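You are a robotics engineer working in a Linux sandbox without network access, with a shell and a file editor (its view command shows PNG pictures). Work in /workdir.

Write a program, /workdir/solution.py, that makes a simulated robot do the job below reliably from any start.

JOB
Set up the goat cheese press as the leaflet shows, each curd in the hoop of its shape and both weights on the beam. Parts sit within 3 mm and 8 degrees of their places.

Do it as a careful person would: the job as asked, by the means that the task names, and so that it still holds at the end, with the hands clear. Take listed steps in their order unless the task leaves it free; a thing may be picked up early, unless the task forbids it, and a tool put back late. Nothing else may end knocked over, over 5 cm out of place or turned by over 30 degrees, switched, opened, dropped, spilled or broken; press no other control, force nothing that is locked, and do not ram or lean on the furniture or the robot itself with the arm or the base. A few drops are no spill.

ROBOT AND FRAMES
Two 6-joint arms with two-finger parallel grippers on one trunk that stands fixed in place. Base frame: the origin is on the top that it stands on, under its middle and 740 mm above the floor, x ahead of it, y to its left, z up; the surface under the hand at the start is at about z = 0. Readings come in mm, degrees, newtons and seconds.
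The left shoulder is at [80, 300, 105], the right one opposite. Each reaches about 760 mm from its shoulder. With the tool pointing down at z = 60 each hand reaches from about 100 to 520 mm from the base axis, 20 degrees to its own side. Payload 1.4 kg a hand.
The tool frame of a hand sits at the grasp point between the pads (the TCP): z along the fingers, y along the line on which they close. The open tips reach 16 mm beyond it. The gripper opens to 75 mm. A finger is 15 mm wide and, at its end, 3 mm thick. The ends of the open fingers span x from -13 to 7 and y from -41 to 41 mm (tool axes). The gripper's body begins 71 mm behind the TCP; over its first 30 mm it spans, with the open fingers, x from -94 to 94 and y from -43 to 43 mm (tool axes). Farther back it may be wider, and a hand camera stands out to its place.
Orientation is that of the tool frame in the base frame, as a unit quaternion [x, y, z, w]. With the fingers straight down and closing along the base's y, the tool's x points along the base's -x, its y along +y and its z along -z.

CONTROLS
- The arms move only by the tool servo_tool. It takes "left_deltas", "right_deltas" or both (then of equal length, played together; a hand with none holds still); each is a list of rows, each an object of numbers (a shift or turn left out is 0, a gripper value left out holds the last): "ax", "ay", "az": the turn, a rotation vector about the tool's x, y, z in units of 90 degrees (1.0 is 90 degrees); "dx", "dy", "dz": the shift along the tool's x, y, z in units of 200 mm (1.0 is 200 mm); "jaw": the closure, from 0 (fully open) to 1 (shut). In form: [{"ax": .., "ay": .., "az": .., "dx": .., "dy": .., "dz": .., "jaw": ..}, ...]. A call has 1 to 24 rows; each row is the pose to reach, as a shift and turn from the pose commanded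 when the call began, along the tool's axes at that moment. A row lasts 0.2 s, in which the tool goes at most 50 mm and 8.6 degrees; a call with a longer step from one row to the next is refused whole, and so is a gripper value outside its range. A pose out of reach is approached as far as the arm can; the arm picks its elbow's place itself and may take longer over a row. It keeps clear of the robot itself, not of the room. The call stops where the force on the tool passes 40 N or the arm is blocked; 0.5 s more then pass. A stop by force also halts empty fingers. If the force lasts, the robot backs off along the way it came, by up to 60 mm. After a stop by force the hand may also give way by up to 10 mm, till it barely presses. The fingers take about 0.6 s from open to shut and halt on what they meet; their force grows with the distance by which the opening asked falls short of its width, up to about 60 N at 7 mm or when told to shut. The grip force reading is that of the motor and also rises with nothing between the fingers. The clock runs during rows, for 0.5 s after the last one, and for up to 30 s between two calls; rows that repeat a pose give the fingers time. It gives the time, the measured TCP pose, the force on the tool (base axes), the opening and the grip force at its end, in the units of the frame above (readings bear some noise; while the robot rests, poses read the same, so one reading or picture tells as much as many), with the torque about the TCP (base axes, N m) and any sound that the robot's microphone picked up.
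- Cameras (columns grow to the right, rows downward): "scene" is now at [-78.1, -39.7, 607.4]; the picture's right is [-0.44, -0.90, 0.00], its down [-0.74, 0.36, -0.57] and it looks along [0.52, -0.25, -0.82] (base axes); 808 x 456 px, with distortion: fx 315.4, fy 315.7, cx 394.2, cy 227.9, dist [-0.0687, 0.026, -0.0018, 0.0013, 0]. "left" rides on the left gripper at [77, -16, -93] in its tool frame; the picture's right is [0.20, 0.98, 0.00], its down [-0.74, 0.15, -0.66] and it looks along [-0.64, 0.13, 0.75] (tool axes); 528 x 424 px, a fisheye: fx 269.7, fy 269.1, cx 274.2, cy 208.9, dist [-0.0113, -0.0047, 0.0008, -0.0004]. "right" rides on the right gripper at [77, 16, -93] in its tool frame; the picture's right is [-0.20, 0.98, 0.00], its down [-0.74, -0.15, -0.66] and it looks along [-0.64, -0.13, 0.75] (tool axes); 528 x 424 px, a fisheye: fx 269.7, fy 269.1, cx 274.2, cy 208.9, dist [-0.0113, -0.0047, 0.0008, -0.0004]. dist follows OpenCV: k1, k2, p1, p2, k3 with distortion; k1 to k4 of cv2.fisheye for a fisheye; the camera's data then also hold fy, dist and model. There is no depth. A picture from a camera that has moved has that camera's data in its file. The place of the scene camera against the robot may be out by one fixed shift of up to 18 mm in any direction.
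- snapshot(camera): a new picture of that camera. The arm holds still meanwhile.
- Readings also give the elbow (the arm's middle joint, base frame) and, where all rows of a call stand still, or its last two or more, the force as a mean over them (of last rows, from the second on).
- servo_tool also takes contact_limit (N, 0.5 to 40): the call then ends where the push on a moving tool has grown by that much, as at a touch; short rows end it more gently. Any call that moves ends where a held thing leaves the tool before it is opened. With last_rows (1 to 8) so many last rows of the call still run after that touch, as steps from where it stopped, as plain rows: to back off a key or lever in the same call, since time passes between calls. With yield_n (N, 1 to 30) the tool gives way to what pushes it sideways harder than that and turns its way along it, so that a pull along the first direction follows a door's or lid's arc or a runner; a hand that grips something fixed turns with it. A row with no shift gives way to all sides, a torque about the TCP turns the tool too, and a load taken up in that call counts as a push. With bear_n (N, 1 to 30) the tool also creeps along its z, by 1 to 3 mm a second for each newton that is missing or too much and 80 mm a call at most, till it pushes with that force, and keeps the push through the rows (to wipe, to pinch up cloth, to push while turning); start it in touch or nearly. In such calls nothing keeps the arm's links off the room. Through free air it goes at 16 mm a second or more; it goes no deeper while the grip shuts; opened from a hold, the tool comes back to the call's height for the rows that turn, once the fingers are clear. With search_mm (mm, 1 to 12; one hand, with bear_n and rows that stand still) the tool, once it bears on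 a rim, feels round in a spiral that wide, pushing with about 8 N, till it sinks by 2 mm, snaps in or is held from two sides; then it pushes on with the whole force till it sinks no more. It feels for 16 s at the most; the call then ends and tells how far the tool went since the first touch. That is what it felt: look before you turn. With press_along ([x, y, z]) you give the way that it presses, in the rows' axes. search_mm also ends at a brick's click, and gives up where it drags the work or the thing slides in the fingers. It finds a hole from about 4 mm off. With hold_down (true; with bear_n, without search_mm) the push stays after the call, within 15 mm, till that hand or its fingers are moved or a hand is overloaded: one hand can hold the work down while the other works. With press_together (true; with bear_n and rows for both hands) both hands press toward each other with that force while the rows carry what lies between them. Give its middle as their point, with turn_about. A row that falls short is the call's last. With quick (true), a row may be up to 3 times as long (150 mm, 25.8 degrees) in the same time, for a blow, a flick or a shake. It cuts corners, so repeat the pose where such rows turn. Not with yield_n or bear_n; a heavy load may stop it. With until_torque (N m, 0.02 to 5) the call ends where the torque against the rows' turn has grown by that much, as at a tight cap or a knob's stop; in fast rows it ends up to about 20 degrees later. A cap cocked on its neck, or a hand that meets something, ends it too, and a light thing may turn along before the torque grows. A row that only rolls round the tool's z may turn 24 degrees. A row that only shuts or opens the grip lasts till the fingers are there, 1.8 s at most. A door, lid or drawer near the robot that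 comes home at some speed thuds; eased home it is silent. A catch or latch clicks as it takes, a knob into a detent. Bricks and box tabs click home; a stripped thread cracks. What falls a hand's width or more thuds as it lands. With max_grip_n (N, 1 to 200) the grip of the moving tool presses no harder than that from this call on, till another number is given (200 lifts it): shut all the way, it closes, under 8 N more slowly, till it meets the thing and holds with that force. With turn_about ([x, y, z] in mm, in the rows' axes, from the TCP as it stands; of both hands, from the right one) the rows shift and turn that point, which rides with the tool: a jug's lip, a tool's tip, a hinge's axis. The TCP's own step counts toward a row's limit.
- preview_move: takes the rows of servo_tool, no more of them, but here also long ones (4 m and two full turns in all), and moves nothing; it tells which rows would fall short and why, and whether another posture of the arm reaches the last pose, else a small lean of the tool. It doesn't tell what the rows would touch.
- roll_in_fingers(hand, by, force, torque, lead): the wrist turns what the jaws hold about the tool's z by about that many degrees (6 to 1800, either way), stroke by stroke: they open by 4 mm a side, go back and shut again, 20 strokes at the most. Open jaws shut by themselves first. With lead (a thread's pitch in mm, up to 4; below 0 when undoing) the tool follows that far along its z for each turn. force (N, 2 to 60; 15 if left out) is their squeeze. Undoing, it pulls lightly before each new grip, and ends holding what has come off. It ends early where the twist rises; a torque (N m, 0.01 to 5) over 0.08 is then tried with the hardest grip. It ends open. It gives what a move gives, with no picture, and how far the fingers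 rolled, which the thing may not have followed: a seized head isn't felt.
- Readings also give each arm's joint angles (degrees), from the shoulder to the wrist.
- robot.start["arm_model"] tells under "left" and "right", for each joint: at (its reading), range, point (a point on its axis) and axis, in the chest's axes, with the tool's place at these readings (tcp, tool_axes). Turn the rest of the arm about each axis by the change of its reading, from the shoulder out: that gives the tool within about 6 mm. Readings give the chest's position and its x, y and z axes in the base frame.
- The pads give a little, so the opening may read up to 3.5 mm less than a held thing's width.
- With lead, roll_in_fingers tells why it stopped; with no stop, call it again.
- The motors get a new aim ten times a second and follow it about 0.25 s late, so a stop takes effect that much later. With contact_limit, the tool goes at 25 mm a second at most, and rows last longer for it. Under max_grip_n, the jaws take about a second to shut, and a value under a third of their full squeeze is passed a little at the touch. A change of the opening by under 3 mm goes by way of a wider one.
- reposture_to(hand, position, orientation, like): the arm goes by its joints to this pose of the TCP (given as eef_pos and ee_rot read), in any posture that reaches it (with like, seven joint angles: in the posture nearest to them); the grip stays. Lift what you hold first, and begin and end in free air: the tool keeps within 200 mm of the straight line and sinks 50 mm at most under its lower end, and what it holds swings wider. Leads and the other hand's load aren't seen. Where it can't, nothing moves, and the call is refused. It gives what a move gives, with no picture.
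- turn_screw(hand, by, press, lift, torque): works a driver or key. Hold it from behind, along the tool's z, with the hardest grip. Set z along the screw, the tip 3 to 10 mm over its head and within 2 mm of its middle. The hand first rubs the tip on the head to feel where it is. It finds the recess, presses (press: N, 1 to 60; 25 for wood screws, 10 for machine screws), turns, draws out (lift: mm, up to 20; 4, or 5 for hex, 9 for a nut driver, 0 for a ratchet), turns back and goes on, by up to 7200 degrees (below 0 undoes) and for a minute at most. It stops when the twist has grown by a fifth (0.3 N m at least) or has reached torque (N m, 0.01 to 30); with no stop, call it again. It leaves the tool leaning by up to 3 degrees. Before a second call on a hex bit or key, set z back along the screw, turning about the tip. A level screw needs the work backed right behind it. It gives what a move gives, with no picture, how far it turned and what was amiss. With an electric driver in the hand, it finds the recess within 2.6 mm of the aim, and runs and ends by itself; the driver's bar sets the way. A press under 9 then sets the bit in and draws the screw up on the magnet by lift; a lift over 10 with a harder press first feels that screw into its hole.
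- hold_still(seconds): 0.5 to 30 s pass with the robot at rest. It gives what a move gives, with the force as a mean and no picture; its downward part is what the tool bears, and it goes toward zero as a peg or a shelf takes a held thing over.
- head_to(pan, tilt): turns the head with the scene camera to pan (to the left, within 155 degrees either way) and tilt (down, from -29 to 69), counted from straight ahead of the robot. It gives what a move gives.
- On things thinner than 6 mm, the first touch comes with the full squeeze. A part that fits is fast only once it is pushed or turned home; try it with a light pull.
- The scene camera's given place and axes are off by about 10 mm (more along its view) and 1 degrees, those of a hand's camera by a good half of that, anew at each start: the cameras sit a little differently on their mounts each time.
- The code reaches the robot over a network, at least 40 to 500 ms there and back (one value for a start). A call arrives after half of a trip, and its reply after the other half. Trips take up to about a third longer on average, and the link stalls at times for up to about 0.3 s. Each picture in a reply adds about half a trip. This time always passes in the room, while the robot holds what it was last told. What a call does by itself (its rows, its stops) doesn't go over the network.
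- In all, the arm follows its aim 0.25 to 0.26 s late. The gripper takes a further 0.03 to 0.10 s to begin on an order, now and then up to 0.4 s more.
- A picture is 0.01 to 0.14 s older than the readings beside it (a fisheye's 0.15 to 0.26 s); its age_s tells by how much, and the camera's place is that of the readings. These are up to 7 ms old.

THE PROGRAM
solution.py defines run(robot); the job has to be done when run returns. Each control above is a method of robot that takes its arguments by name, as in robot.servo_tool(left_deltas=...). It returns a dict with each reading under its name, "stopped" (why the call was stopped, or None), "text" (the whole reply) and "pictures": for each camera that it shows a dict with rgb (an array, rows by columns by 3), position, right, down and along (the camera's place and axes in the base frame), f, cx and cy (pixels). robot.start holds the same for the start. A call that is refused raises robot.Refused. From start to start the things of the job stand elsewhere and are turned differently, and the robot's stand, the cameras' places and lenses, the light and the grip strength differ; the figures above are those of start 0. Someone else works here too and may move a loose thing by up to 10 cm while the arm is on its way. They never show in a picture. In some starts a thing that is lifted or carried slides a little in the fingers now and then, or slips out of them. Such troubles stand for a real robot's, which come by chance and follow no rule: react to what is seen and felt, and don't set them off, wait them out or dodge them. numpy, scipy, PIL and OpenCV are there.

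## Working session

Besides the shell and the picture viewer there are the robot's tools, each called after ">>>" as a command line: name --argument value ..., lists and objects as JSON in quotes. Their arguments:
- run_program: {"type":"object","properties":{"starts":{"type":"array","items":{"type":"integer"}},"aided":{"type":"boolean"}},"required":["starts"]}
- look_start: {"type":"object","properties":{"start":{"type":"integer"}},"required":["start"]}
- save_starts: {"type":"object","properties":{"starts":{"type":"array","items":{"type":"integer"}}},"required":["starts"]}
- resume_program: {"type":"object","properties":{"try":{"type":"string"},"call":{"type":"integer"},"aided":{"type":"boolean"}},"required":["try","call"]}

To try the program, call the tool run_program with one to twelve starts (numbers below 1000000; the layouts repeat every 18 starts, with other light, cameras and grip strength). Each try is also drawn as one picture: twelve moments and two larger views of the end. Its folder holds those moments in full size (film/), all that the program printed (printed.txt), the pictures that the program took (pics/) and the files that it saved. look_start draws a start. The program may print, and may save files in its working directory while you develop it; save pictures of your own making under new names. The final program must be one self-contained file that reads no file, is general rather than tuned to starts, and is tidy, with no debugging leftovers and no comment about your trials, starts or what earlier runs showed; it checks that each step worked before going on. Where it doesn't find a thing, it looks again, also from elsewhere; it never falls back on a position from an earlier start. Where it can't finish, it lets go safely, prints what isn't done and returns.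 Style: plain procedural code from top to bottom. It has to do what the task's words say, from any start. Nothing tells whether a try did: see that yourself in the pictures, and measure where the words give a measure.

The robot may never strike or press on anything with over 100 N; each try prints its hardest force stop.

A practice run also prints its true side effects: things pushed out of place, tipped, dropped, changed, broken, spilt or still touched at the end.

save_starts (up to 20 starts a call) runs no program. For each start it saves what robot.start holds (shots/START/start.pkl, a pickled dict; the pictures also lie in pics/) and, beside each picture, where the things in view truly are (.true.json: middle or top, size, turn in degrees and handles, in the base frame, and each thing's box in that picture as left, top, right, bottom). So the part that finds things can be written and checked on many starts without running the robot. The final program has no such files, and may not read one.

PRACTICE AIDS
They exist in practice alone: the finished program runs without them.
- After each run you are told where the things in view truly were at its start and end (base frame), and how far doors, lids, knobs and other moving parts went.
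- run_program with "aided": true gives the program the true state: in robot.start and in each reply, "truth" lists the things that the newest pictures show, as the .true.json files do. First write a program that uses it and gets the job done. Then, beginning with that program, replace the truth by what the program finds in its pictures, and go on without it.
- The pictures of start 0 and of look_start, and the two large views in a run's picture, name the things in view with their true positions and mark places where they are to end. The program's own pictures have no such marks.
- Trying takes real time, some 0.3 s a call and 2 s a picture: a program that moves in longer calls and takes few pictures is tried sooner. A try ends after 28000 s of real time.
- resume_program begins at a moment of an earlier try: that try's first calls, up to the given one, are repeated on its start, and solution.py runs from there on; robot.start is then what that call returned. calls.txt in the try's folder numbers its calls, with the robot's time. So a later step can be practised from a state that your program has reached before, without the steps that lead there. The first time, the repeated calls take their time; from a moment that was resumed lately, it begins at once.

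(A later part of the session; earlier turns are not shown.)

>>> run_program --starts '[64,65,66,67,68,69,70,71,72,73,74,75]'

```text
start 64: the program ran to its end; ended at 915 s after 492 calls; force stops 0; side effects: none; picture: runs/019_start64/film.png
truly, at the start (base frame, mm): cheese press base middle [255.0, -268.0, 76.0], turned -92.0 degrees; whey tray middle [481.0, -98.0, 8.0], turned -82.0 degrees; round drain plate middle [247.0, -52.0, 8.0], turned -87.0 degrees; round cheese hoop middle [246.0, -622.0, 25.0], turned -88.0 degrees; round curd middle [272.0, -720.0, 23.0], turned -85.0 degrees; round follower middle [354.0, 70.0, 20.0], turned -110.0 degrees; oval drain plate middle [232.0, -505.0, 8.0], turned -84.0 degrees; oval cheese hoop middle [149.0, -26.0, 25.0], turned -99.0 degrees; oval curd middle [357.0, -723.0, 23.0], turned -101.0 degrees; oval follower middle [344.0, -584.0, 20.0], turned -87.0 degrees; square drain plate middle [356.0, -51.0, 8.0], turned -108.0 degrees; square cheese hoop middle [330.0, -507.0, 25.0], turned -99.0 degrees; square curd middle [187.0, -717.0, 23.0], turned -88.0 degrees; square follower middle [383.0, 163.0, 20.0], turned -85.0 degrees; press beam middle [440.0, -427.0, 20.0], turned -87.0 degrees; iron weight middle [518.0, 87.0, 16.0], turned -119.0 degrees
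truly, at the end (base frame, mm): cheese press base middle [255.0, -268.0, 76.0], turned -92.0 degrees; whey tray middle [254.0, -269.0, 29.0], turned -91.0 degrees; round drain plate middle [256.0, -191.0, 33.0], turned 172.0 degrees; round cheese hoop middle [256.0, -191.0, 58.0], turned -51.0 degrees; round follower middle [257.0, -191.0, 91.0], turned -137.0 degrees; oval drain plate middle [254.0, -271.0, 33.0], turned 89.0 degrees; oval cheese hoop middle [253.0, -270.0, 58.0], turned -91.0 degrees; oval follower middle [253.0, -270.0, 91.0], turned -91.0 degrees; square drain plate middle [252.0, -347.0, 33.0], turned -91.0 degrees; square cheese hoop middle [252.0, -346.0, 58.0], turned -1.0 degrees; square follower middle [253.0, -346.0, 91.0], turned 179.0 degrees; press beam middle [255.0, -268.0, 131.0], turned 88.0 degrees; iron weight middle [255.0, -313.0, 142.0], turned -137.0 degrees; iron weight middle [256.0, -223.0, 142.0], turned -69.0 degrees; cheese press leaflet middle [683.0, -99.0, 133.0], turned -93.0 degrees

start 65: the program ran to its end; ended at 883 s after 468 calls; force stops 0; side effects: none; picture: runs/019_start65/film.png
truly, at the start (base frame, mm): cheese press base middle [282.0, -281.0, 76.0], turned -94.0 degrees; whey tray middle [464.0, -98.0, 8.0], turned -98.0 degrees; round drain plate middle [241.0, -56.0, 8.0], turned -97.0 degrees; round cheese hoop middle [336.0, -519.0, 25.0], turned -88.0 degrees; round curd middle [367.0, -730.0, 23.0], turned -70.0 degrees; round follower middle [343.0, 15.0, 20.0], turned -114.0 degrees; oval drain plate middle [153.0, -451.0, 8.0], turned -115.0 degrees; oval cheese hoop middle [269.0, 38.0, 25.0], turned -90.0 degrees; oval curd middle [450.0, -711.0, 23.0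], turned -86.0 degrees; oval follower middle [290.0, -604.0, 20.0], turned -102.0 degrees; square drain plate middle [353.0, -66.0, 8.0], turned -88.0 degrees; square cheese hoop middle [239.0, -508.0, 25.0], turned -123.0 degrees; square curd middle [284.0, -748.0, 23.0], turned -73.0 degrees; square follower middle [343.0, 109.0, 20.0], turned -56.0 degrees; press beam middle [480.0, -461.0, 20.0], turned -90.0 degrees; iron weight middle [442.0, 121.0, 16.0], turned -80.0 degrees
truly, at the end (base frame, mm): cheese press base middle [282.0, -281.0, 76.0], turned -94.0 degrees; whey tray middle [282.0, -281.0, 29.0], turned -94.0 degrees; round drain plate middle [288.0, -203.0, 33.0], turned 148.0 degrees; round cheese hoop middle [287.0, -203.0, 58.0], turned -93.0 degrees; round follower middle [288.0, -203.0, 91.0], turned -139.0 degrees; oval drain plate middle [282.0, -282.0, 33.0], turned 86.0 degrees; oval cheese hoop middle [281.0, -282.0, 58.0], turned -93.0 degrees; oval follower middle [281.0, -283.0, 91.0], turned -93.0 degrees; square drain plate middle [276.0, -359.0, 33.0], turned 176.0 degrees; square cheese hoop middle [276.0, -359.0, 58.0], turned -4.0 degrees; square follower middle [276.0, -359.0, 91.0], turned -93.0 degrees; press beam middle [282.0, -281.0, 131.0], turned 86.0 degrees; iron weight middle [279.0, -326.0, 142.0], turned -128.0 degrees; iron weight middle [284.0, -236.0, 142.0], turned -58.0 degrees; cheese press leaflet middle [658.0, -62.0, 133.0], turned -94.0 degrees

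start 66: the program ran to its end; ended at 1048 s after 476 calls; force stops 0; side effects: none; picture: runs/019_start66/film.png
truly, at the start (base frame, mm): cheese press base middle [259.0, -285.0, 76.0], turned -94.0 degrees; whey tray middle [481.0, -99.0, 8.0], turned -89.0 degrees; round drain plate middle [153.0, -54.0, 8.0], turned -52.0 degrees; round cheese hoop middle [176.0, -612.0, 25.0], turned -73.0 degrees; round curd middle [280.0, -727.0, 23.0], turned -84.0 degrees; round follower middle [272.0, 28.0, 20.0], turned -94.0 degrees; oval drain plate middle [223.0, -516.0, 8.0], turned -91.0 degrees; oval cheese hoop middle [167.0, 49.0, 25.0], turned -91.0 degrees; oval curd middle [365.0, -729.0, 23.0], turned -100.0 degrees; oval follower middle [323.0, -609.0, 20.0], turned -92.0 degrees; square drain plate middle [345.0, -49.0, 8.0], turned -85.0 degrees; square cheese hoop middle [327.0, -517.0, 25.0], turned -95.0 degrees; square curd middle [195.0, -726.0, 23.0], turned -87.0 degrees; square follower middle [227.0, 152.0, 20.0], turned -84.0 degrees; press beam middle [445.0, -415.0, 20.0], turned -98.0 degrees; iron weight middle [461.0, 77.0, 16.0], turned -61.0 degrees
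truly, at the end (base frame, mm): cheese press base middle [259.0, -285.0, 76.0], turned -94.0 degrees; whey tray middle [258.0, -285.0, 29.0], turned -94.0 degrees; round drain plate middle [263.0, -207.0, 33.0], turned -173.0 degrees; round cheese hoop middle [263.0, -208.0, 58.0], turned -36.0 degrees; round follower middle [263.0, -208.0, 91.0], turned -147.0 degrees; oval drain plate middle [257.0, -286.0, 33.0], turned -93.0 degrees; oval cheese hoop middle [257.0, -286.0, 58.0], turned -93.0 degrees; oval follower middle [258.0, -286.0, 91.0], turned -93.0 degrees; square drain plate middle [252.0, -363.0, 33.0], turned 176.0 degrees; square cheese hoop middle [253.0, -363.0, 58.0], turned -4.0 degrees; square follower middle [253.0, -363.0, 91.0], turned 176.0 degrees; press beam middle [258.0, -285.0, 131.0], turned 86.0 degrees; iron weight middle [255.0, -331.0, 142.0], turned -107.0 degrees; iron weight middle [261.0, -241.0, 142.0], turned -23.0 degrees; cheese press leaflet middle [677.0, -8.0, 133.0], turned -88.0 degrees

start 67: the program ran to its end; ended at 935 s after 478 calls; force stops 0; side effects: none; picture: runs/019_start67/film.png
truly, at the start (base frame, mm): cheese press base middle [275.0, -288.0, 76.0], turned -83.0 degrees; whey tray middle [459.0, -128.0, 8.0], turned -86.0 degrees; round drain plate middle [228.0, -63.0, 8.0], turned -90.0 degrees; round cheese hoop middle [256.0, -614.0, 25.0], turned -95.0 degrees; round curd middle [371.0, -730.0, 23.0], turned -93.0 degrees; round follower middle [236.0, 21.0, 20.0], turned -50.0 degrees; oval drain plate middle [145.0, -410.0, 8.0], turned -88.0 degrees; oval cheese hoop middle [138.0, 13.0, 25.0], turned -84.0 degrees; oval curd middle [454.0, -744.0, 23.0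], turned -109.0 degrees; oval follower middle [257.0, -530.0, 20.0], turned -86.0 degrees; square drain plate middle [353.0, -60.0, 8.0], turned -74.0 degrees; square cheese hoop middle [345.0, -494.0, 25.0], turned -88.0 degrees; square curd middle [287.0, -715.0, 23.0], turned -96.0 degrees; square follower middle [353.0, 123.0, 20.0], turned -113.0 degrees; press beam middle [463.0, -449.0, 20.0], turned -95.0 degrees; iron weight middle [478.0, 67.0, 16.0], turned -67.0 degrees
truly, at the end (base frame, mm): cheese press base middle [275.0, -288.0, 76.0], turned -83.0 degrees; whey tray middle [275.0, -287.0, 29.0], turned -83.0 degrees; round drain plate middle [266.0, -210.0, 33.0], turned 173.0 degrees; round cheese hoop middle [266.0, -210.0, 58.0], turned -56.0 degrees; round follower middle [266.0, -210.0, 91.0], turned -82.0 degrees; oval drain plate middle [274.0, -288.0, 33.0], turned -83.0 degrees; oval cheese hoop middle [275.0, -288.0, 58.0], turned 96.0 degrees; oval curd middle [274.0, -289.0, 56.0], turned -84.0 degrees; oval follower middle [276.0, -288.0, 91.0], turned -84.0 degrees; square drain plate middle [284.0, -364.0, 33.0], turned -173.0 degrees; square cheese hoop middle [285.0, -365.0, 58.0], turned 7.0 degrees; square follower middle [285.0, -365.0, 91.0], turned -172.0 degrees; press beam middle [275.0, -287.0, 131.0], turned -83.0 degrees; iron weight middle [282.0, -332.0, 142.0], turned -113.0 degrees; iron weight middle [269.0, -243.0, 142.0], turned -47.0 degrees; cheese press leaflet middle [642.0, -40.0, 133.0], turned -94.0 degrees

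start 68: the program ran to its end; ended at 1002 s after 481 calls; force stops 0; side effects: none; picture: runs/019_start68/film.png
truly, at the start (base frame, mm): cheese press base middle [289.0, -292.0, 76.0], turned -88.0 degrees; whey tray middle [502.0, -136.0, 8.0], turned -87.0 degrees; round drain plate middle [161.0, -44.0, 8.0], turned -114.0 degrees; round cheese hoop middle [277.0, -593.0, 25.0], turned -96.0 degrees; round curd middle [308.0, -745.0, 23.0], turned -79.0 degrees; round follower middle [326.0, 32.0, 20.0], turned -86.0 degrees; oval drain plate middle [173.0, -466.0, 8.0], turned -114.0 degrees; oval cheese hoop middle [230.0, 60.0, 25.0], turned -128.0 degrees; oval curd middle [393.0, -739.0, 23.0], turned -95.0 degrees; oval follower middle [350.0, -593.0, 20.0], turned -94.0 degrees; square drain plate middle [355.0, -68.0, 8.0], turned -102.0 degrees; square cheese hoop middle [274.0, -511.0, 25.0], turned -72.0 degrees; square curd middle [223.0, -750.0, 23.0], turned -82.0 degrees; square follower middle [422.0, 63.0, 20.0], turned -56.0 degrees; press beam middle [442.0, -436.0, 20.0], turned -84.0 degrees; iron weight middle [528.0, 75.0, 16.0], turned -80.0 degrees
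truly, at the end (base frame, mm): cheese press base middle [289.0, -292.0, 76.0], turned -88.0 degrees; whey tray middle [289.0, -293.0, 29.0], turned -88.0 degrees; round drain plate middle [285.0, -215.0, 33.0], turned 144.0 degrees; round cheese hoop middle [285.0, -214.0, 58.0], turned -80.0 degrees; round follower middle [285.0, -215.0, 91.0], turned -124.0 degrees; oval drain plate middle [288.0, -293.0, 33.0], turned -87.0 degrees; oval cheese hoop middle [289.0, -294.0, 58.0], turned 93.0 degrees; oval follower middle [289.0, -293.0, 91.0], turned -87.0 degrees; square drain plate middle [292.0, -370.0, 33.0], turned -178.0 degrees; square cheese hoop middle [292.0, -371.0, 58.0], turned 93.0 degrees; square follower middle [292.0, -371.0, 91.0], turned -88.0 degrees; press beam middle [290.0, -292.0, 131.0], turned 92.0 degrees; iron weight middle [290.0, -246.0, 142.0], turned -95.0 degrees; iron weight middle [291.0, -337.0, 142.0], turned -115.0 degrees; cheese press leaflet middle [679.0, -118.0, 133.0], turned -89.0 degrees

start 69: the program ran to its end; ended at 1054 s after 504 calls; force stops 0; side effects: none; picture: runs/019_start69/film.png
truly, at the start (base frame, mm): cheese press base middle [271.0, -282.0, 76.0], turned -76.0 degrees; whey tray middle [461.0, -165.0, 8.0], turned -80.0 degrees; round drain plate middle [249.0, -54.0, 8.0], turned -106.0 degrees; round cheese hoop middle [177.0, -552.0, 25.0], turned -99.0 degrees; round curd middle [302.0, -745.0, 23.0], turned -109.0 degrees; round follower middle [247.0, 33.0, 20.0], turned -56.0 degrees; oval drain plate middle [262.0, -511.0, 8.0], turned -115.0 degrees; oval cheese hoop middle [146.0, 12.0, 25.0], turned -65.0 degrees; oval curd middle [378.0, -782.0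, 23.0], turned -125.0 degrees; oval follower middle [350.0, -600.0, 20.0], turned -95.0 degrees; square drain plate middle [341.0, -41.0, 8.0], turned -83.0 degrees; square cheese hoop middle [360.0, -502.0, 25.0], turned -90.0 degrees; square curd middle [225.0, -708.0, 23.0], turned -112.0 degrees; square follower middle [345.0, 114.0, 20.0], turned -64.0 degrees; press beam middle [430.0, -469.0, 20.0], turned -89.0 degrees; iron weight middle [436.0, 51.0, 16.0], turned -86.0 degrees
truly, at the end (base frame, mm): cheese press base middle [271.0, -282.0, 76.0], turned -76.0 degrees; whey tray middle [271.0, -282.0, 29.0], turned -76.0 degrees; round drain plate middle [252.0, -206.0, 33.0], turned 170.0 degrees; round cheese hoop middle [252.0, -206.0, 58.0], turned -47.0 degrees; round follower middle [251.0, -206.0, 91.0], turned -87.0 degrees; oval drain plate middle [271.0, -283.0, 33.0], turned 104.0 degrees; oval cheese hoop middle [270.0, -282.0, 58.0], turned 104.0 degrees; oval follower middle [271.0, -283.0, 91.0], turned -76.0 degrees; square drain plate middle [290.0, -358.0, 33.0], turned -166.0 degrees; square cheese hoop middle [289.0, -357.0, 58.0], turned 14.0 degrees; square follower middle [289.0, -358.0, 91.0], turned -166.0 degrees; press beam middle [271.0, -281.0, 131.0], turned -76.0 degrees; iron weight middle [281.0, -325.0, 142.0], turned -127.0 degrees; iron weight middle [259.0, -238.0, 142.0], turned -34.0 degrees; cheese press leaflet middle [680.0, -32.0, 133.0], turned -87.0 degrees

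start 70: the program ran to its end; ended at 1107 s after 551 calls; force stops 0; side effects: none; picture: runs/019_start70/film.png
truly, at the start (base frame, mm): cheese press base middle [312.0, -269.0, 76.0], turned -92.0 degrees; whey tray middle [447.0, -96.0, 8.0], turned -90.0 degrees; round drain plate middle [217.0, -57.0, 8.0], turned -87.0 degrees; round cheese hoop middle [142.0, -543.0, 25.0], turned -121.0 degrees; round curd middle [344.0, -726.0, 23.0], turned -84.0 degrees; round follower middle [342.0, 46.0, 20.0], turned -108.0 degrees; oval drain plate middle [158.0, -449.0, 8.0], turned -103.0 degrees; oval cheese hoop middle [243.0, 46.0, 25.0], turned -109.0 degrees; oval curd middle [429.0, -728.0, 23.0], turned -100.0 degrees; oval follower middle [328.0, -584.0, 20.0], turned -97.0 degrees; square drain plate middle [339.0, -41.0, 8.0], turned -86.0 degrees; square cheese hoop middle [285.0, -480.0, 25.0], turned -89.0 degrees; square curd middle [259.0, -724.0, 23.0], turned -87.0 degrees; square follower middle [311.0, 173.0, 20.0], turned -81.0 degrees; press beam middle [460.0, -457.0, 20.0], turned -85.0 degrees; iron weight middle [450.0, 109.0, 16.0], turned -56.0 degrees
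truly, at the end (base frame, mm): cheese press base middle [312.0, -269.0, 76.0], turned -92.0 degrees; whey tray middle [311.0, -270.0, 29.0], turned -92.0 degrees; round drain plate middle [314.0, -192.0, 33.0], turned 168.0 degrees; round cheese hoop middle [315.0, -191.0, 58.0], turned -80.0 degrees; round follower middle [315.0, -192.0, 91.0], turned -127.0 degrees; oval drain plate middle [310.0, -271.0, 33.0], turned 88.0 degrees; oval cheese hoop middle [310.0, -271.0, 58.0], turned -92.0 degrees; oval follower middle [311.0, -271.0, 91.0], turned -91.0 degrees; square drain plate middle [308.0, -347.0, 33.0], turned 177.0 degrees; square cheese hoop middle [308.0, -347.0, 58.0], turned -2.0 degrees; square follower middle [309.0, -348.0, 91.0], turned 178.0 degrees; press beam middle [312.0, -269.0, 131.0], turned 88.0 degrees; iron weight middle [310.0, -314.0, 142.0], turned -102.0 degrees; iron weight middle [314.0, -224.0, 142.0], turned -55.0 degrees; cheese press leaflet middle [633.0, -98.0, 133.0], turned -87.0 degrees

start 71: the program ran to its end; ended at 993 s after 497 calls; force stops 0; side effects: none; picture: runs/019_start71/film.png
truly, at the start (base frame, mm): cheese press base middle [282.0, -291.0, 76.0], turned -82.0 degrees; whey tray middle [453.0, -115.0, 8.0], turned -89.0 degrees; round drain plate middle [150.0, -102.0, 8.0], turned -100.0 degrees; round cheese hoop middle [274.0, -597.0, 25.0], turned -72.0 degrees; round curd middle [278.0, -750.0, 23.0], turned -66.0 degrees; round follower middle [336.0, 45.0, 20.0], turned -81.0 degrees; oval drain plate middle [187.0, -538.0, 8.0], turned -99.0 degrees; oval cheese hoop middle [162.0, 23.0, 25.0], turned -69.0 degrees; oval curd middle [359.0, -725.0, 23.0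], turned -82.0 degrees; oval follower middle [371.0, -601.0, 20.0], turned -87.0 degrees; square drain plate middle [346.0, -49.0, 8.0], turned -92.0 degrees; square cheese hoop middle [377.0, -515.0, 25.0], turned -113.0 degrees; square curd middle [197.0, -774.0, 23.0], turned -69.0 degrees; square follower middle [292.0, 180.0, 20.0], turned -65.0 degrees; press beam middle [468.0, -467.0, 20.0], turned -95.0 degrees; iron weight middle [477.0, 63.0, 16.0], turned -87.0 degrees
truly, at the end (base frame, mm): cheese press base middle [282.0, -291.0, 76.0], turned -82.0 degrees; whey tray middle [281.0, -290.0, 29.0], turned -82.0 degrees; round drain plate middle [269.0, -213.0, 33.0], turned 157.0 degrees; round cheese hoop middle [270.0, -214.0, 58.0], turned -45.0 degrees; round follower middle [270.0, -214.0, 91.0], turned -105.0 degrees; oval drain plate middle [281.0, -290.0, 33.0], turned -82.0 degrees; oval cheese hoop middle [280.0, -291.0, 58.0], turned 97.0 degrees; oval follower middle [281.0, -291.0, 91.0], turned -82.0 degrees; square drain plate middle [291.0, -367.0, 33.0], turned -172.0 degrees; square cheese hoop middle [291.0, -367.0, 58.0], turned 98.0 degrees; square follower middle [292.0, -368.0, 91.0], turned -171.0 degrees; press beam middle [282.0, -291.0, 131.0], turned -82.0 degrees; iron weight middle [275.0, -246.0, 142.0], turned -123.0 degrees; iron weight middle [288.0, -335.0, 142.0], turned -56.0 degrees; cheese press leaflet middle [648.0, -66.0, 133.0], turned -84.0 degrees

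start 72: the program ran to its end; ended at 953 s after 464 calls; force stops 0; side effects: none; picture: runs/019_start72/film.png
truly, at the start (base frame, mm): cheese press base middle [310.0, -290.0, 76.0], turned -96.0 degrees; whey tray middle [452.0, -115.0, 8.0], turned -89.0 degrees; round drain plate middle [244.0, -54.0, 8.0], turned -67.0 degrees; round cheese hoop middle [137.0, -471.0, 25.0], turned -114.0 degrees; round curd middle [317.0, -724.0, 23.0], turned -87.0 degrees; round follower middle [337.0, 66.0, 20.0], turned -71.0 degrees; oval drain plate middle [239.0, -512.0, 8.0], turned -73.0 degrees; oval cheese hoop middle [231.0, 61.0, 25.0], turned -82.0 degrees; oval curd middle [402.0, -730.0, 23.0], turned -103.0 degrees; oval follower middle [352.0, -586.0, 20.0], turned -73.0 degrees; square drain plate middle [355.0, -68.0, 8.0], turned -84.0 degrees; square cheese hoop middle [357.0, -502.0, 25.0], turned -96.0 degrees; square curd middle [232.0, -719.0, 23.0], turned -90.0 degrees; square follower middle [316.0, 176.0, 20.0], turned -109.0 degrees; press beam middle [436.0, -454.0, 20.0], turned -87.0 degrees; iron weight middle [459.0, 63.0, 16.0], turned -102.0 degrees
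truly, at the end (base frame, mm): cheese press base middle [310.0, -290.0, 76.0], turned -96.0 degrees; whey tray middle [309.0, -290.0, 29.0], turned -95.0 degrees; round drain plate middle [316.0, -212.0, 33.0], turned -169.0 degrees; round cheese hoop middle [317.0, -212.0, 58.0], turned -83.0 degrees; round follower middle [317.0, -212.0, 91.0], turned -104.0 degrees; oval drain plate middle [309.0, -292.0, 33.0], turned 85.0 degrees; oval cheese hoop middle [309.0, -292.0, 58.0], turned -95.0 degrees; oval follower middle [309.0, -291.0, 91.0], turned -95.0 degrees; square drain plate middle [302.0, -367.0, 33.0], turned 175.0 degrees; square cheese hoop middle [303.0, -368.0, 58.0], turned 85.0 degrees; square follower middle [303.0, -367.0, 91.0], turned 175.0 degrees; press beam middle [311.0, -290.0, 131.0], turned 85.0 degrees; iron weight middle [315.0, -245.0, 142.0], turned -127.0 degrees; iron weight middle [305.0, -334.0, 142.0], turned -118.0 degrees; cheese press leaflet middle [690.0, -133.0, 133.0], turned -90.0 degrees

start 73: the program ran to its end; ended at 892 s after 469 calls; force stops 0; side effects: none; picture: runs/019_start73/film.png
truly, at the start (base frame, mm): cheese press base middle [279.0, -271.0, 76.0], turned -85.0 degrees; whey tray middle [450.0, -101.0, 8.0], turned -87.0 degrees; round drain plate middle [257.0, -45.0, 8.0], turned -85.0 degrees; round cheese hoop middle [255.0, -622.0, 25.0], turned -103.0 degrees; round curd middle [437.0, -707.0, 23.0], turned -77.0 degrees; round follower middle [263.0, 81.0, 20.0], turned -96.0 degrees; oval drain plate middle [161.0, -508.0, 8.0], turned -79.0 degrees; oval cheese hoop middle [187.0, 33.0, 25.0], turned -88.0 degrees; oval curd middle [522.0, -698.0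, 23.0], turned -93.0 degrees; oval follower middle [334.0, -601.0, 20.0], turned -99.0 degrees; square drain plate middle [340.0, -38.0, 8.0], turned -90.0 degrees; square cheese hoop middle [311.0, -522.0, 25.0], turned -82.0 degrees; square follower middle [271.0, 173.0, 20.0], turned -118.0 degrees; press beam middle [439.0, -421.0, 20.0], turned -92.0 degrees; iron weight middle [444.0, 95.0, 16.0], turned -56.0 degrees; iron weight middle [527.0, -440.0, 16.0], turned -62.0 degrees
truly, at the end (base frame, mm): cheese press base middle [279.0, -271.0, 76.0], turned -85.0 degrees; whey tray middle [279.0, -272.0, 29.0], turned -85.0 degrees; round drain plate middle [272.0, -194.0, 33.0], turned -168.0 degrees; round cheese hoop middle [272.0, -194.0, 58.0], turned -40.0 degrees; round follower middle [272.0, -193.0, 91.0], turned -142.0 degrees; oval drain plate middle [278.0, -273.0, 33.0], turned 95.0 degrees; oval cheese hoop middle [278.0, -272.0, 58.0], turned -85.0 degrees; oval follower middle [278.0, -272.0, 91.0], turned -84.0 degrees; square drain plate middle [286.0, -349.0, 33.0], turned -175.0 degrees; square cheese hoop middle [286.0, -349.0, 58.0], turned 95.0 degrees; square follower middle [287.0, -349.0, 91.0], turned -175.0 degrees; press beam middle [280.0, -271.0, 131.0], turned 95.0 degrees; iron weight middle [285.0, -316.0, 142.0], turned -109.0 degrees; iron weight middle [277.0, -226.0, 142.0], turned -32.0 degrees; cheese press leaflet middle [648.0, -56.0, 133.0], turned -98.0 degrees

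start 74: the program ran to its end; ended at 947 s after 475 calls; force stops 0; side effects: none; picture: runs/019_start74/film.png
truly, at the start (base frame, mm): cheese press base middle [317.0, -296.0, 76.0], turned -90.0 degrees; whey tray middle [455.0, -119.0, 8.0], turned -93.0 degrees; round drain plate middle [159.0, -110.0, 8.0], turned -97.0 degrees; round cheese hoop middle [199.0, -617.0, 25.0], turned -51.0 degrees; round follower middle [265.0, 51.0, 20.0], turned -90.0 degrees; oval drain plate middle [187.0, -435.0, 8.0], turned -78.0 degrees; oval cheese hoop middle [176.0, 62.0, 25.0], turned -108.0 degrees; oval curd middle [497.0, -751.0, 23.0], turned -111.0 degrees; oval follower middle [325.0, -608.0, 20.0], turned -82.0 degrees; square drain plate middle [337.0, -60.0, 8.0], turned -91.0 degrees; square cheese hoop middle [330.0, -511.0, 25.0], turned -76.0 degrees; square follower middle [369.0, 117.0, 20.0], turned -88.0 degrees; press beam middle [443.0, -437.0, 20.0], turned -84.0 degrees; iron weight middle [467.0, 111.0, 16.0], turned -104.0 degrees; iron weight middle [560.0, -409.0, 16.0], turned -114.0 degrees; curd board middle [414.0, -734.0, 4.0], turned -102.0 degrees
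truly, at the end (base frame, mm): cheese press base middle [317.0, -296.0, 76.0], turned -90.0 degrees; whey tray middle [317.0, -297.0, 29.0], turned -90.0 degrees; round drain plate middle [317.0, -219.0, 33.0], turned 159.0 degrees; round cheese hoop middle [317.0, -219.0, 58.0], turned -18.0 degrees; round follower middle [317.0, -219.0, 91.0], turned -128.0 degrees; oval drain plate middle [317.0, -298.0, 33.0], turned 90.0 degrees; oval cheese hoop middle [317.0, -297.0, 58.0], turned -89.0 degrees; oval follower middle [317.0, -296.0, 91.0], turned -89.0 degrees; square drain plate middle [317.0, -375.0, 33.0], turned 179.0 degrees; square cheese hoop middle [317.0, -375.0, 58.0], turned -1.0 degrees; square follower middle [318.0, -375.0, 91.0], turned 179.0 degrees; press beam middle [317.0, -296.0, 131.0], turned 90.0 degrees; iron weight middle [316.0, -340.0, 142.0], turned -169.0 degrees; iron weight middle [318.0, -250.0, 142.0], turned -86.0 degrees; cheese press leaflet middle [660.0, -120.0, 133.0], turned -82.0 degrees

start 75: the program ran to its end; ended at 846 s after 483 calls; force stops 0; side effects: none; picture: runs/019_start75/film.png
truly, at the start (base frame, mm): cheese press base middle [308.0, -272.0, 76.0], turned -92.0 degrees; whey tray middle [456.0, -132.0, 8.0], turned -97.0 degrees; round drain plate middle [177.0, -150.0, 8.0], turned -58.0 degrees; round cheese hoop middle [183.0, -558.0, 25.0], turned -97.0 degrees; round curd middle [305.0, -734.0, 23.0], turned -75.0 degrees; round follower middle [346.0, 34.0, 20.0], turned -103.0 degrees; oval drain plate middle [163.0, -464.0, 8.0], turned -79.0 degrees; oval cheese hoop middle [231.0, 56.0, 25.0], turned -127.0 degrees; oval curd middle [389.0, -722.0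, 23.0], turned -91.0 degrees; oval follower middle [256.0, -590.0, 20.0], turned -103.0 degrees; square drain plate middle [347.0, -53.0, 8.0], turned -82.0 degrees; square cheese hoop middle [341.0, -501.0, 25.0], turned -70.0 degrees; square curd middle [221.0, -745.0, 23.0], turned -78.0 degrees; square follower middle [355.0, 154.0, 20.0], turned -106.0 degrees; press beam middle [453.0, -485.0, 20.0], turned -81.0 degrees; iron weight middle [441.0, 96.0, 16.0], turned -72.0 degrees
truly, at the end (base frame, mm): cheese press base middle [308.0, -272.0, 76.0], turned -92.0 degrees; whey tray middle [309.0, -271.0, 29.0], turned -92.0 degrees; round drain plate middle [311.0, -194.0, 33.0], turned -159.0 degrees; round cheese hoop middle [311.0, -194.0, 58.0], turned -63.0 degrees; round follower middle [311.0, -194.0, 91.0], turned -143.0 degrees; oval drain plate middle [309.0, -273.0, 33.0], turned 88.0 degrees; oval cheese hoop middle [309.0, -273.0, 58.0], turned -91.0 degrees; oval follower middle [309.0, -273.0, 91.0], turned -91.0 degrees; square drain plate middle [306.0, -349.0, 33.0], turned 179.0 degrees; square cheese hoop middle [306.0, -350.0, 58.0], turned -2.0 degrees; square follower middle [307.0, -350.0, 91.0], turned 178.0 degrees; press beam middle [308.0, -272.0, 131.0], turned 88.0 degrees; iron weight middle [307.0, -316.0, 142.0], turned -114.0 degrees; iron weight middle [309.0, -227.0, 142.0], turned -74.0 degrees; cheese press leaflet middle [648.0, -122.0, 133.0], turned -93.0 degrees
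```

```bash
cd /workdir; ls runs/019_start64; head -5 runs/019_start64/calls.txt; for d in runs/019_start*; do echo "$d printed: [$(cat $d/printed.txt | head -3)] $(grep -ciE 'left the tool' $d/calls.txt) $(grep -ciE 'thud' $d/calls.txt)"; done; md5sum solution.py
```

```text
calls.txt
film
film.png
pics
printed.txt
solution.py
1 1.9 s servo_tool
2 4.0 s servo_tool
3 4.2 s snapshot
4 5.9 s servo_tool
5 6.1 s snapshot
runs/019_start64 printed: [] 0 0
runs/019_start65 printed: [] 0 0
runs/019_start66 printed: [] 0 0
runs/019_start67 printed: [] 0 0
runs/019_start68 printed: [] 0 0
runs/019_start69 printed: [] 0 0
runs/019_start70 printed: [] 0 0
runs/019_start71 printed: [] 0 0
runs/019_start72 printed: [] 0 0
runs/019_start73 printed: [] 0 0
runs/019_start74 printed: [] 0 0
runs/019_start75 printed: [] 0 0
6b578a29c20bd20b4cb5fc36ad07ab5c  solution.py
```

View /workdir/runs/019_start70/film.png

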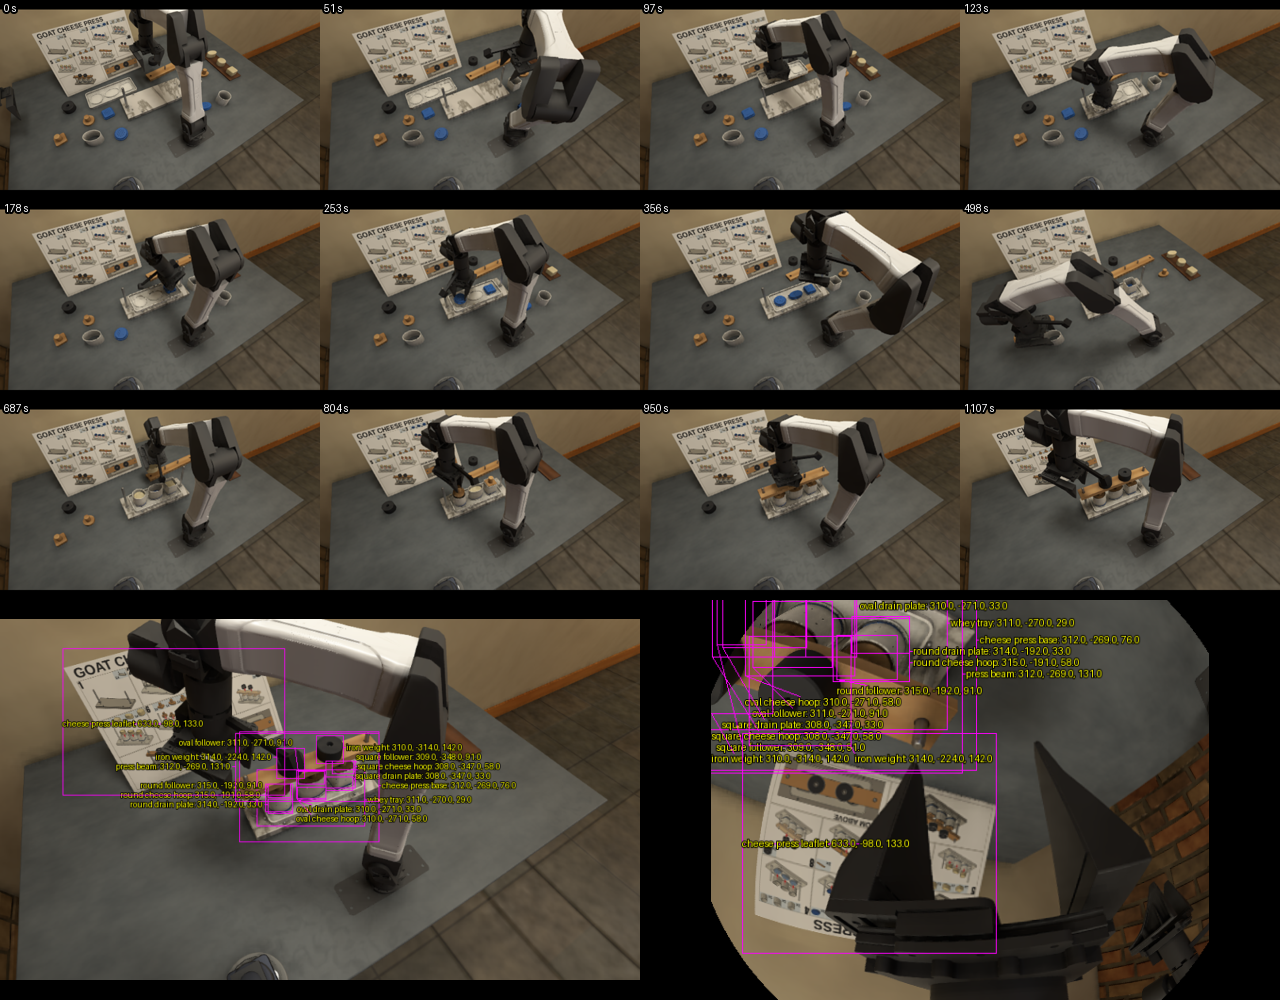

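```bash
cd /workdir/dev; cat > meas19.py <<'EOF'
import numpy as np
# base, tray, round p/h/f, oval p/h/f, square p/h/f, beam, weights  (x y yaw)
D={64:"255 -268 -92;254 -269 -91;256 -191;256 -191;257 -191;254 -271 89;253 -270 -91;253 -270 -91;252 -347 -91;252 -346 -1;253 -346 179;255 -268 88;255 -313;256 -223",
65:"282 -281 -94;282 -281 -94;288 -203;287 -203;288 -203;282 -282 86;281 -282 -93;281 -283 -93;276 -359 176;276 -359 -4;276 -359 -93;282 -281 86;279 -326;284 -236",
66:"259 -285 -94;258 -285 -94;263 -207;263 -208;263 -208;257 -286 -93;257 -286 -93;258 -286 -93;252 -363 176;253 -363 -4;253 -363 176;258 -285 86;255 -331;261 -241",
67:"275 -288 -83;275 -287 -83;266 -210;266 -210;266 -210;274 -288 -83;275 -288 96;276 -288 -84;284 -364 -173;285 -365 7;285 -365 -172;275 -287 -83;282 -332;269 -243",
68:"289 -292 -88;289 -293 -88;285 -215;285 -214;285 -215;288 -293 -87;289 -294 93;289 -293 -87;292 -370 -178;292 -371 93;292 -371 -88;290 -292 92;291 -337;290 -246",
69:"271 -282 -76;271 -282 -76;252 -206;252 -206;251 -206;271 -283 104;270 -282 104;271 -283 -76;290 -358 -166;289 -357 14;289 -358 -166;271 -281 -76;281 -325;259 -238",
70:"312 -269 -92;311 -270 -92;314 -192;315 -191;315 -192;310 -271 88;310 -271 -92;311 -271 -91;308 -347 177;308 -347 -2;309 -348 178;312 -269 88;310 -314;314 -224",
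71:"282 -291 -82;281 -290 -82;269 -213;270 -214;270 -214;281 -290 -82;280 -291 97;281 -291 -82;291 -367 -172;291 -367 98;292 -368 -171;282 -291 -82;288 -335;275 -246",
72:"310 -290 -96;309 -290 -95;316 -212;317 -212;317 -212;309 -292 85;309 -292 -95;309 -291 -95;302 -367 175;303 -368 85;303 -367 175;311 -290 85;305 -334;315 -245",
73:"279 -271 -85;279 -272 -85;272 -194;272 -194;272 -193;278 -273 95;278 -272 -85;278 -272 -84;286 -349 -175;286 -349 95;287 -349 -175;280 -271 95;285 -316;277 -226",
74:"317 -296 -90;317 -297 -90;317 -219;317 -219;317 -219;317 -298 90;317 -297 -89;317 -296 -89;317 -375 179;317 -375 -1;318 -375 179;317 -296 90;316 -340;318 -250",
75:"308 -272 -92;309 -271 -92;311 -194;311 -194;311 -194;309 -273 88;309 -273 -91;309 -273 -91;306 -349 179;306 -350 -2;307 -350 178;308 -272 88;307 -316;309 -227"}
N='tray rp rh rf op oh of sp sh sf beam w1 w2'.split(); U=[0,-78,-78,-78,1,1,1,78,78,78,0,45,-45]; S=[360,0,0,0,180,180,180,90,90,90,180,0,0]
A=[]
for k,s in D.items():
    r=[np.array(x.split(),float) for x in s.split(';')]; b=r[0]; a=np.radians(b[2]); R=np.array([[np.cos(a),np.sin(a)],[-np.sin(a),np.cos(a)]])
    e=np.array([R@(p[:2]-b[:2])-[u,0] for p,u in zip(r[1:],U)]); A.append(e); d=np.hypot(*e.T)
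    t=[abs((p[2]-b[2]+s/2)%s-s/2) if s else 0 for p,s in zip(r[1:],S)]
    print(k,'worst',N[d.argmax()],d.max().round(1),e[d.argmax()].round(1),'turn',max(t))
A=np.array(A); print({n:tuple(m.round(1).tolist()) for n,m in zip(N,A.mean(0))})
EOF
python3 meas19.py; ls ../runs/019_start70/pics | head -5;  ls ../runs/019_start70/pics | wc -l; for d in ../runs/019_start*; do echo -n "$(grep -c snapshot $d/calls.txt) "; done
```

```text
64 worst op 2.2 [ 2.  -0.9] turn 1.0
65 worst of 1.4 [ 1.1 -0.9] turn 1.0
66 worst op 1.9 [ 0.1 -1.9] turn 1.0
67 worst w1 1.7 [-0.5  1.6] turn 1.0
68 worst w2 2.8 [-0.9  2.6] turn 1.0
69 worst oh 1.6 [-1.2 -1. ] turn 0.0
70 worst op 2.2 [ 1.1 -1.9] turn 1.0
71 worst oh 2.4 [-1.3 -2. ] turn 1.0
72 worst rp 2.2 [-0.2 -2.2] turn 1.0
73 worst w1 2.1 [0.4 2.1] turn 1.0
74 worst w2 1.4 [-1.  1.] turn 1.0
75 worst sf 1.7 [-0.   1.7] turn 1.0
{'tray': (0.2, -0.3), 'rp': (0.2, -0.7), 'rh': (0.2, -0.5), 'rf': (0.2, -0.4), 'op': (0.2, -0.7), 'oh': (0.1, -0.9), 'of': (0.0, -0.5), 'sp': (-0.1, -0.4), 'sh': (0.0, -0.2), 'sf': (0.2, 0.3), 'beam': (-0.2, 0.2), 'w1': (-0.2, 0.2), 'w2': (-0.2, 0.1)}
000_left.json
000_left.png
000_right.json
000_right.png
000_scene.json
296
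136 129 133 136 129 136 145 134 127 126 129 129 
```

```bash
cd /workdir/dev; cat > tails.py <<'EOF'
import re,sys,glob,collections,numpy as np
D=collections.defaultdict(list)
for f in sum([glob.glob(f'../runs/{p}_start*/dbg.txt') for p in sys.argv[1:]],[]):
    seen=set()
    for m in re.finditer(r"vs seat \[([^\]]*)\][^\n]*\nSEATED\? ([a-z ]+) est (\w+) \[(.*)\] true \w+ \[(.*)\]",open(f).read()):
        e=np.array(m[5].split(),float); est=np.array(m[4].split(),float)
        if abs(e[:2]).max()<8 and m[2] not in seen: seen.add(m[2]); D[m[2].split()[-1]].append((est[0],np.hypot(*e[:2]),f[8:-8],m[2],m[1],e[:2],m[3]))
for k,v in D.items():
    a=np.array([x[:2] for x in v]); print(k,len(v),'est pct 50/90/max',np.percentile(a[:,0],[50,90,100]).round(1),'true',np.percentile(a[:,1],[50,90,100]).round(1))
    for x in v:
        if x[0]>1.8 or x[1]>2.4: print('     ',x[2],x[3],'est',x[0],x[4],'true',x[1].round(1),x[5],x[6])
EOF
python3 tails.py 012 013 017 018
```

```text
tray 36 est pct 50/90/max [0.8 1.2 1.4] true [1.  1.4 1.4]
plate 108 est pct 50/90/max [0.6 1.1 1.8] true [1.  1.8 2.7]
      018_start62 oval plate est 0.7 -0.2 -0.7 0.0 true 2.7 [ 2.3 -1.4] True
hoop 108 est pct 50/90/max [0.7 1.2 2.2] true [1.3 2.  2.5]
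      012_start8 round hoop est 2.2 1.6 1.5 0.1 true 1.6 [ 0.1 -1.6] True
      017_start49 square hoop est 1.3 -1.3 0.3 0.0 true 2.5 [-0.7 -2.4] True
curd 108 est pct 50/90/max [0.7 1.1 1.9] true [1.1 1.9 3.2]
      012_start0 round curd est 0.7 -0.7 0.1 -0.0 true 3.2 [-0.1 -3.2] True
      012_start8 square curd est 0.3 -0.2 -0.2 0.0 true 2.6 [-0.4 -2.6] True
      017_start49 square curd est 0.9 -0.6 -0.7 0.1 true 2.6 [ 0.3 -2.6] True
      018_start60 square curd est 1.9 -1.5 1.2 -0.0 true 3.0 [-2.  -2.3] True
follower 108 est pct 50/90/max [0.5 1.  1.4] true [1.1 2.  2.7]
      012_start0 round follower est 0.8 -0.2 0.7 -0.1 true 2.6 [-1.2 -2.3] True
      012_start8 square follower est 0.3 -0.2 0.2 0.0 true 2.6 [-0.4 -2.6] True
      013_start28 round follower est 1.1 -1.1 0.2 -0.0 true 2.7 [ 0.  -2.7] True
      017_start41 square follower est 1.3 -0.9 -0.9 -0.0 true 2.7 [ 0.4 -2.7] True
beam 36 est pct 50/90/max [0.8 1.4 1.7] true [1. 1. 2.]
weight 51 est pct 50/90/max [0.9 1.4 1.7] true [1.3 2.1 2.5]
      017_start50 second weight est 1.5 1.5 -0.2 0.0 true 2.4 [0.1 2.4] True
      018_start62 second weight est 1.3 1.1 -0.6 -0.0 true 2.5 [1.3 2.1] True
```

```bash
cd /workdir/runs; for f in 0{08,09,10,11,12,13,14,17,18}_start*/dbg.txt; do [ -f $f ] && awk -v F=$f '/^put_in_place [a-z]/{n=$2" "$3} /left the tool/&&/^  #/{print F, n, $2,$3,$4,$6,$7,$8,$9,$10; }' $f; done | cut -c1-150; ls -d 0{08,09,10,11,12,13,14,17,18}_start* | wc -l; grep -c "^lose  " 0{08,09,10,11,12,13,14,17,18}_start*/dbg.txt | grep -v ":0"
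```

```text
011_start8/dbg.txt tray (call t129 16r 219.2mm [411.4 -121.7 35.0] F [0.6
012_start3/dbg.txt second weight t742 17r 233.3mm [440.2 61.7 202.3] F [-2.5
012_start5/dbg.txt oval plate t228 5r 42.2mm [234.0 -274.4 53.7] F [1.3
012_start8/dbg.txt tray (call t115 15r 210.7mm [411.8 -121.2 35.1] F [1.9
017_start41/dbg.txt square plate t152 5r 43.5mm [251.6 -351.1 58.9] F [0.7
017_start44/dbg.txt second weight t1120 21r 94.4mm [507.1 54.5 115.1] F [-2.1
017_start49/dbg.txt round follower t655 17r 182.6mm [326.2 -122.1 90.3] F [-0.7
018_start53/dbg.txt first weight t942 22r 193.6mm [382.2 -63.6 86.4] F [-2.6
018_start55/dbg.txt round follower t643 18r 171.3mm [269.4 54.8 56.7] F [0.2
49
012_start3/dbg.txt:1
017_start44/dbg.txt:1
017_start49/dbg.txt:1
018_start53/dbg.txt:1
018_start55/dbg.txt:1grep: 009_start*/dbg.txt: No such file or directory
grep: 010_start*/dbg.txt: No such file or directory
grep: 014_start*/dbg.txt: No such file or directory
```

```bash
cd /workdir/runs; cat 019_start70/pics/$(ls 019_start70/pics | grep right.json | sed -n 30p) | head -c 900; echo; for s in 64 65 66 67 68 69 70 71 72 73 74 75; do echo -n "$s: "; grep -vE "^[0-9]+ [0-9.]+ s (servo_tool|snapshot)$" 019_start$s/calls.txt | head -3; echo; done
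```

```text
{"position": [106.7, -77.6, 124.6], "right": [-0.7024, 0.7115, 0.0189], "down": [0.5518, 0.5276, 0.6459], "along": [0.4496, 0.4641, -0.7632], "f": 269.7, "cx": 274.2, "cy": 208.9, "fy": 269.1, "dist": [-0.0113, -0.0047, 0.0008, -0.0004], "model": "fisheye", "age_s": 0.16}
64: 
65: 
66: 
67: 
68: 
69: 
70: 
71: 
72: 
73: 
74: 
75: 
```

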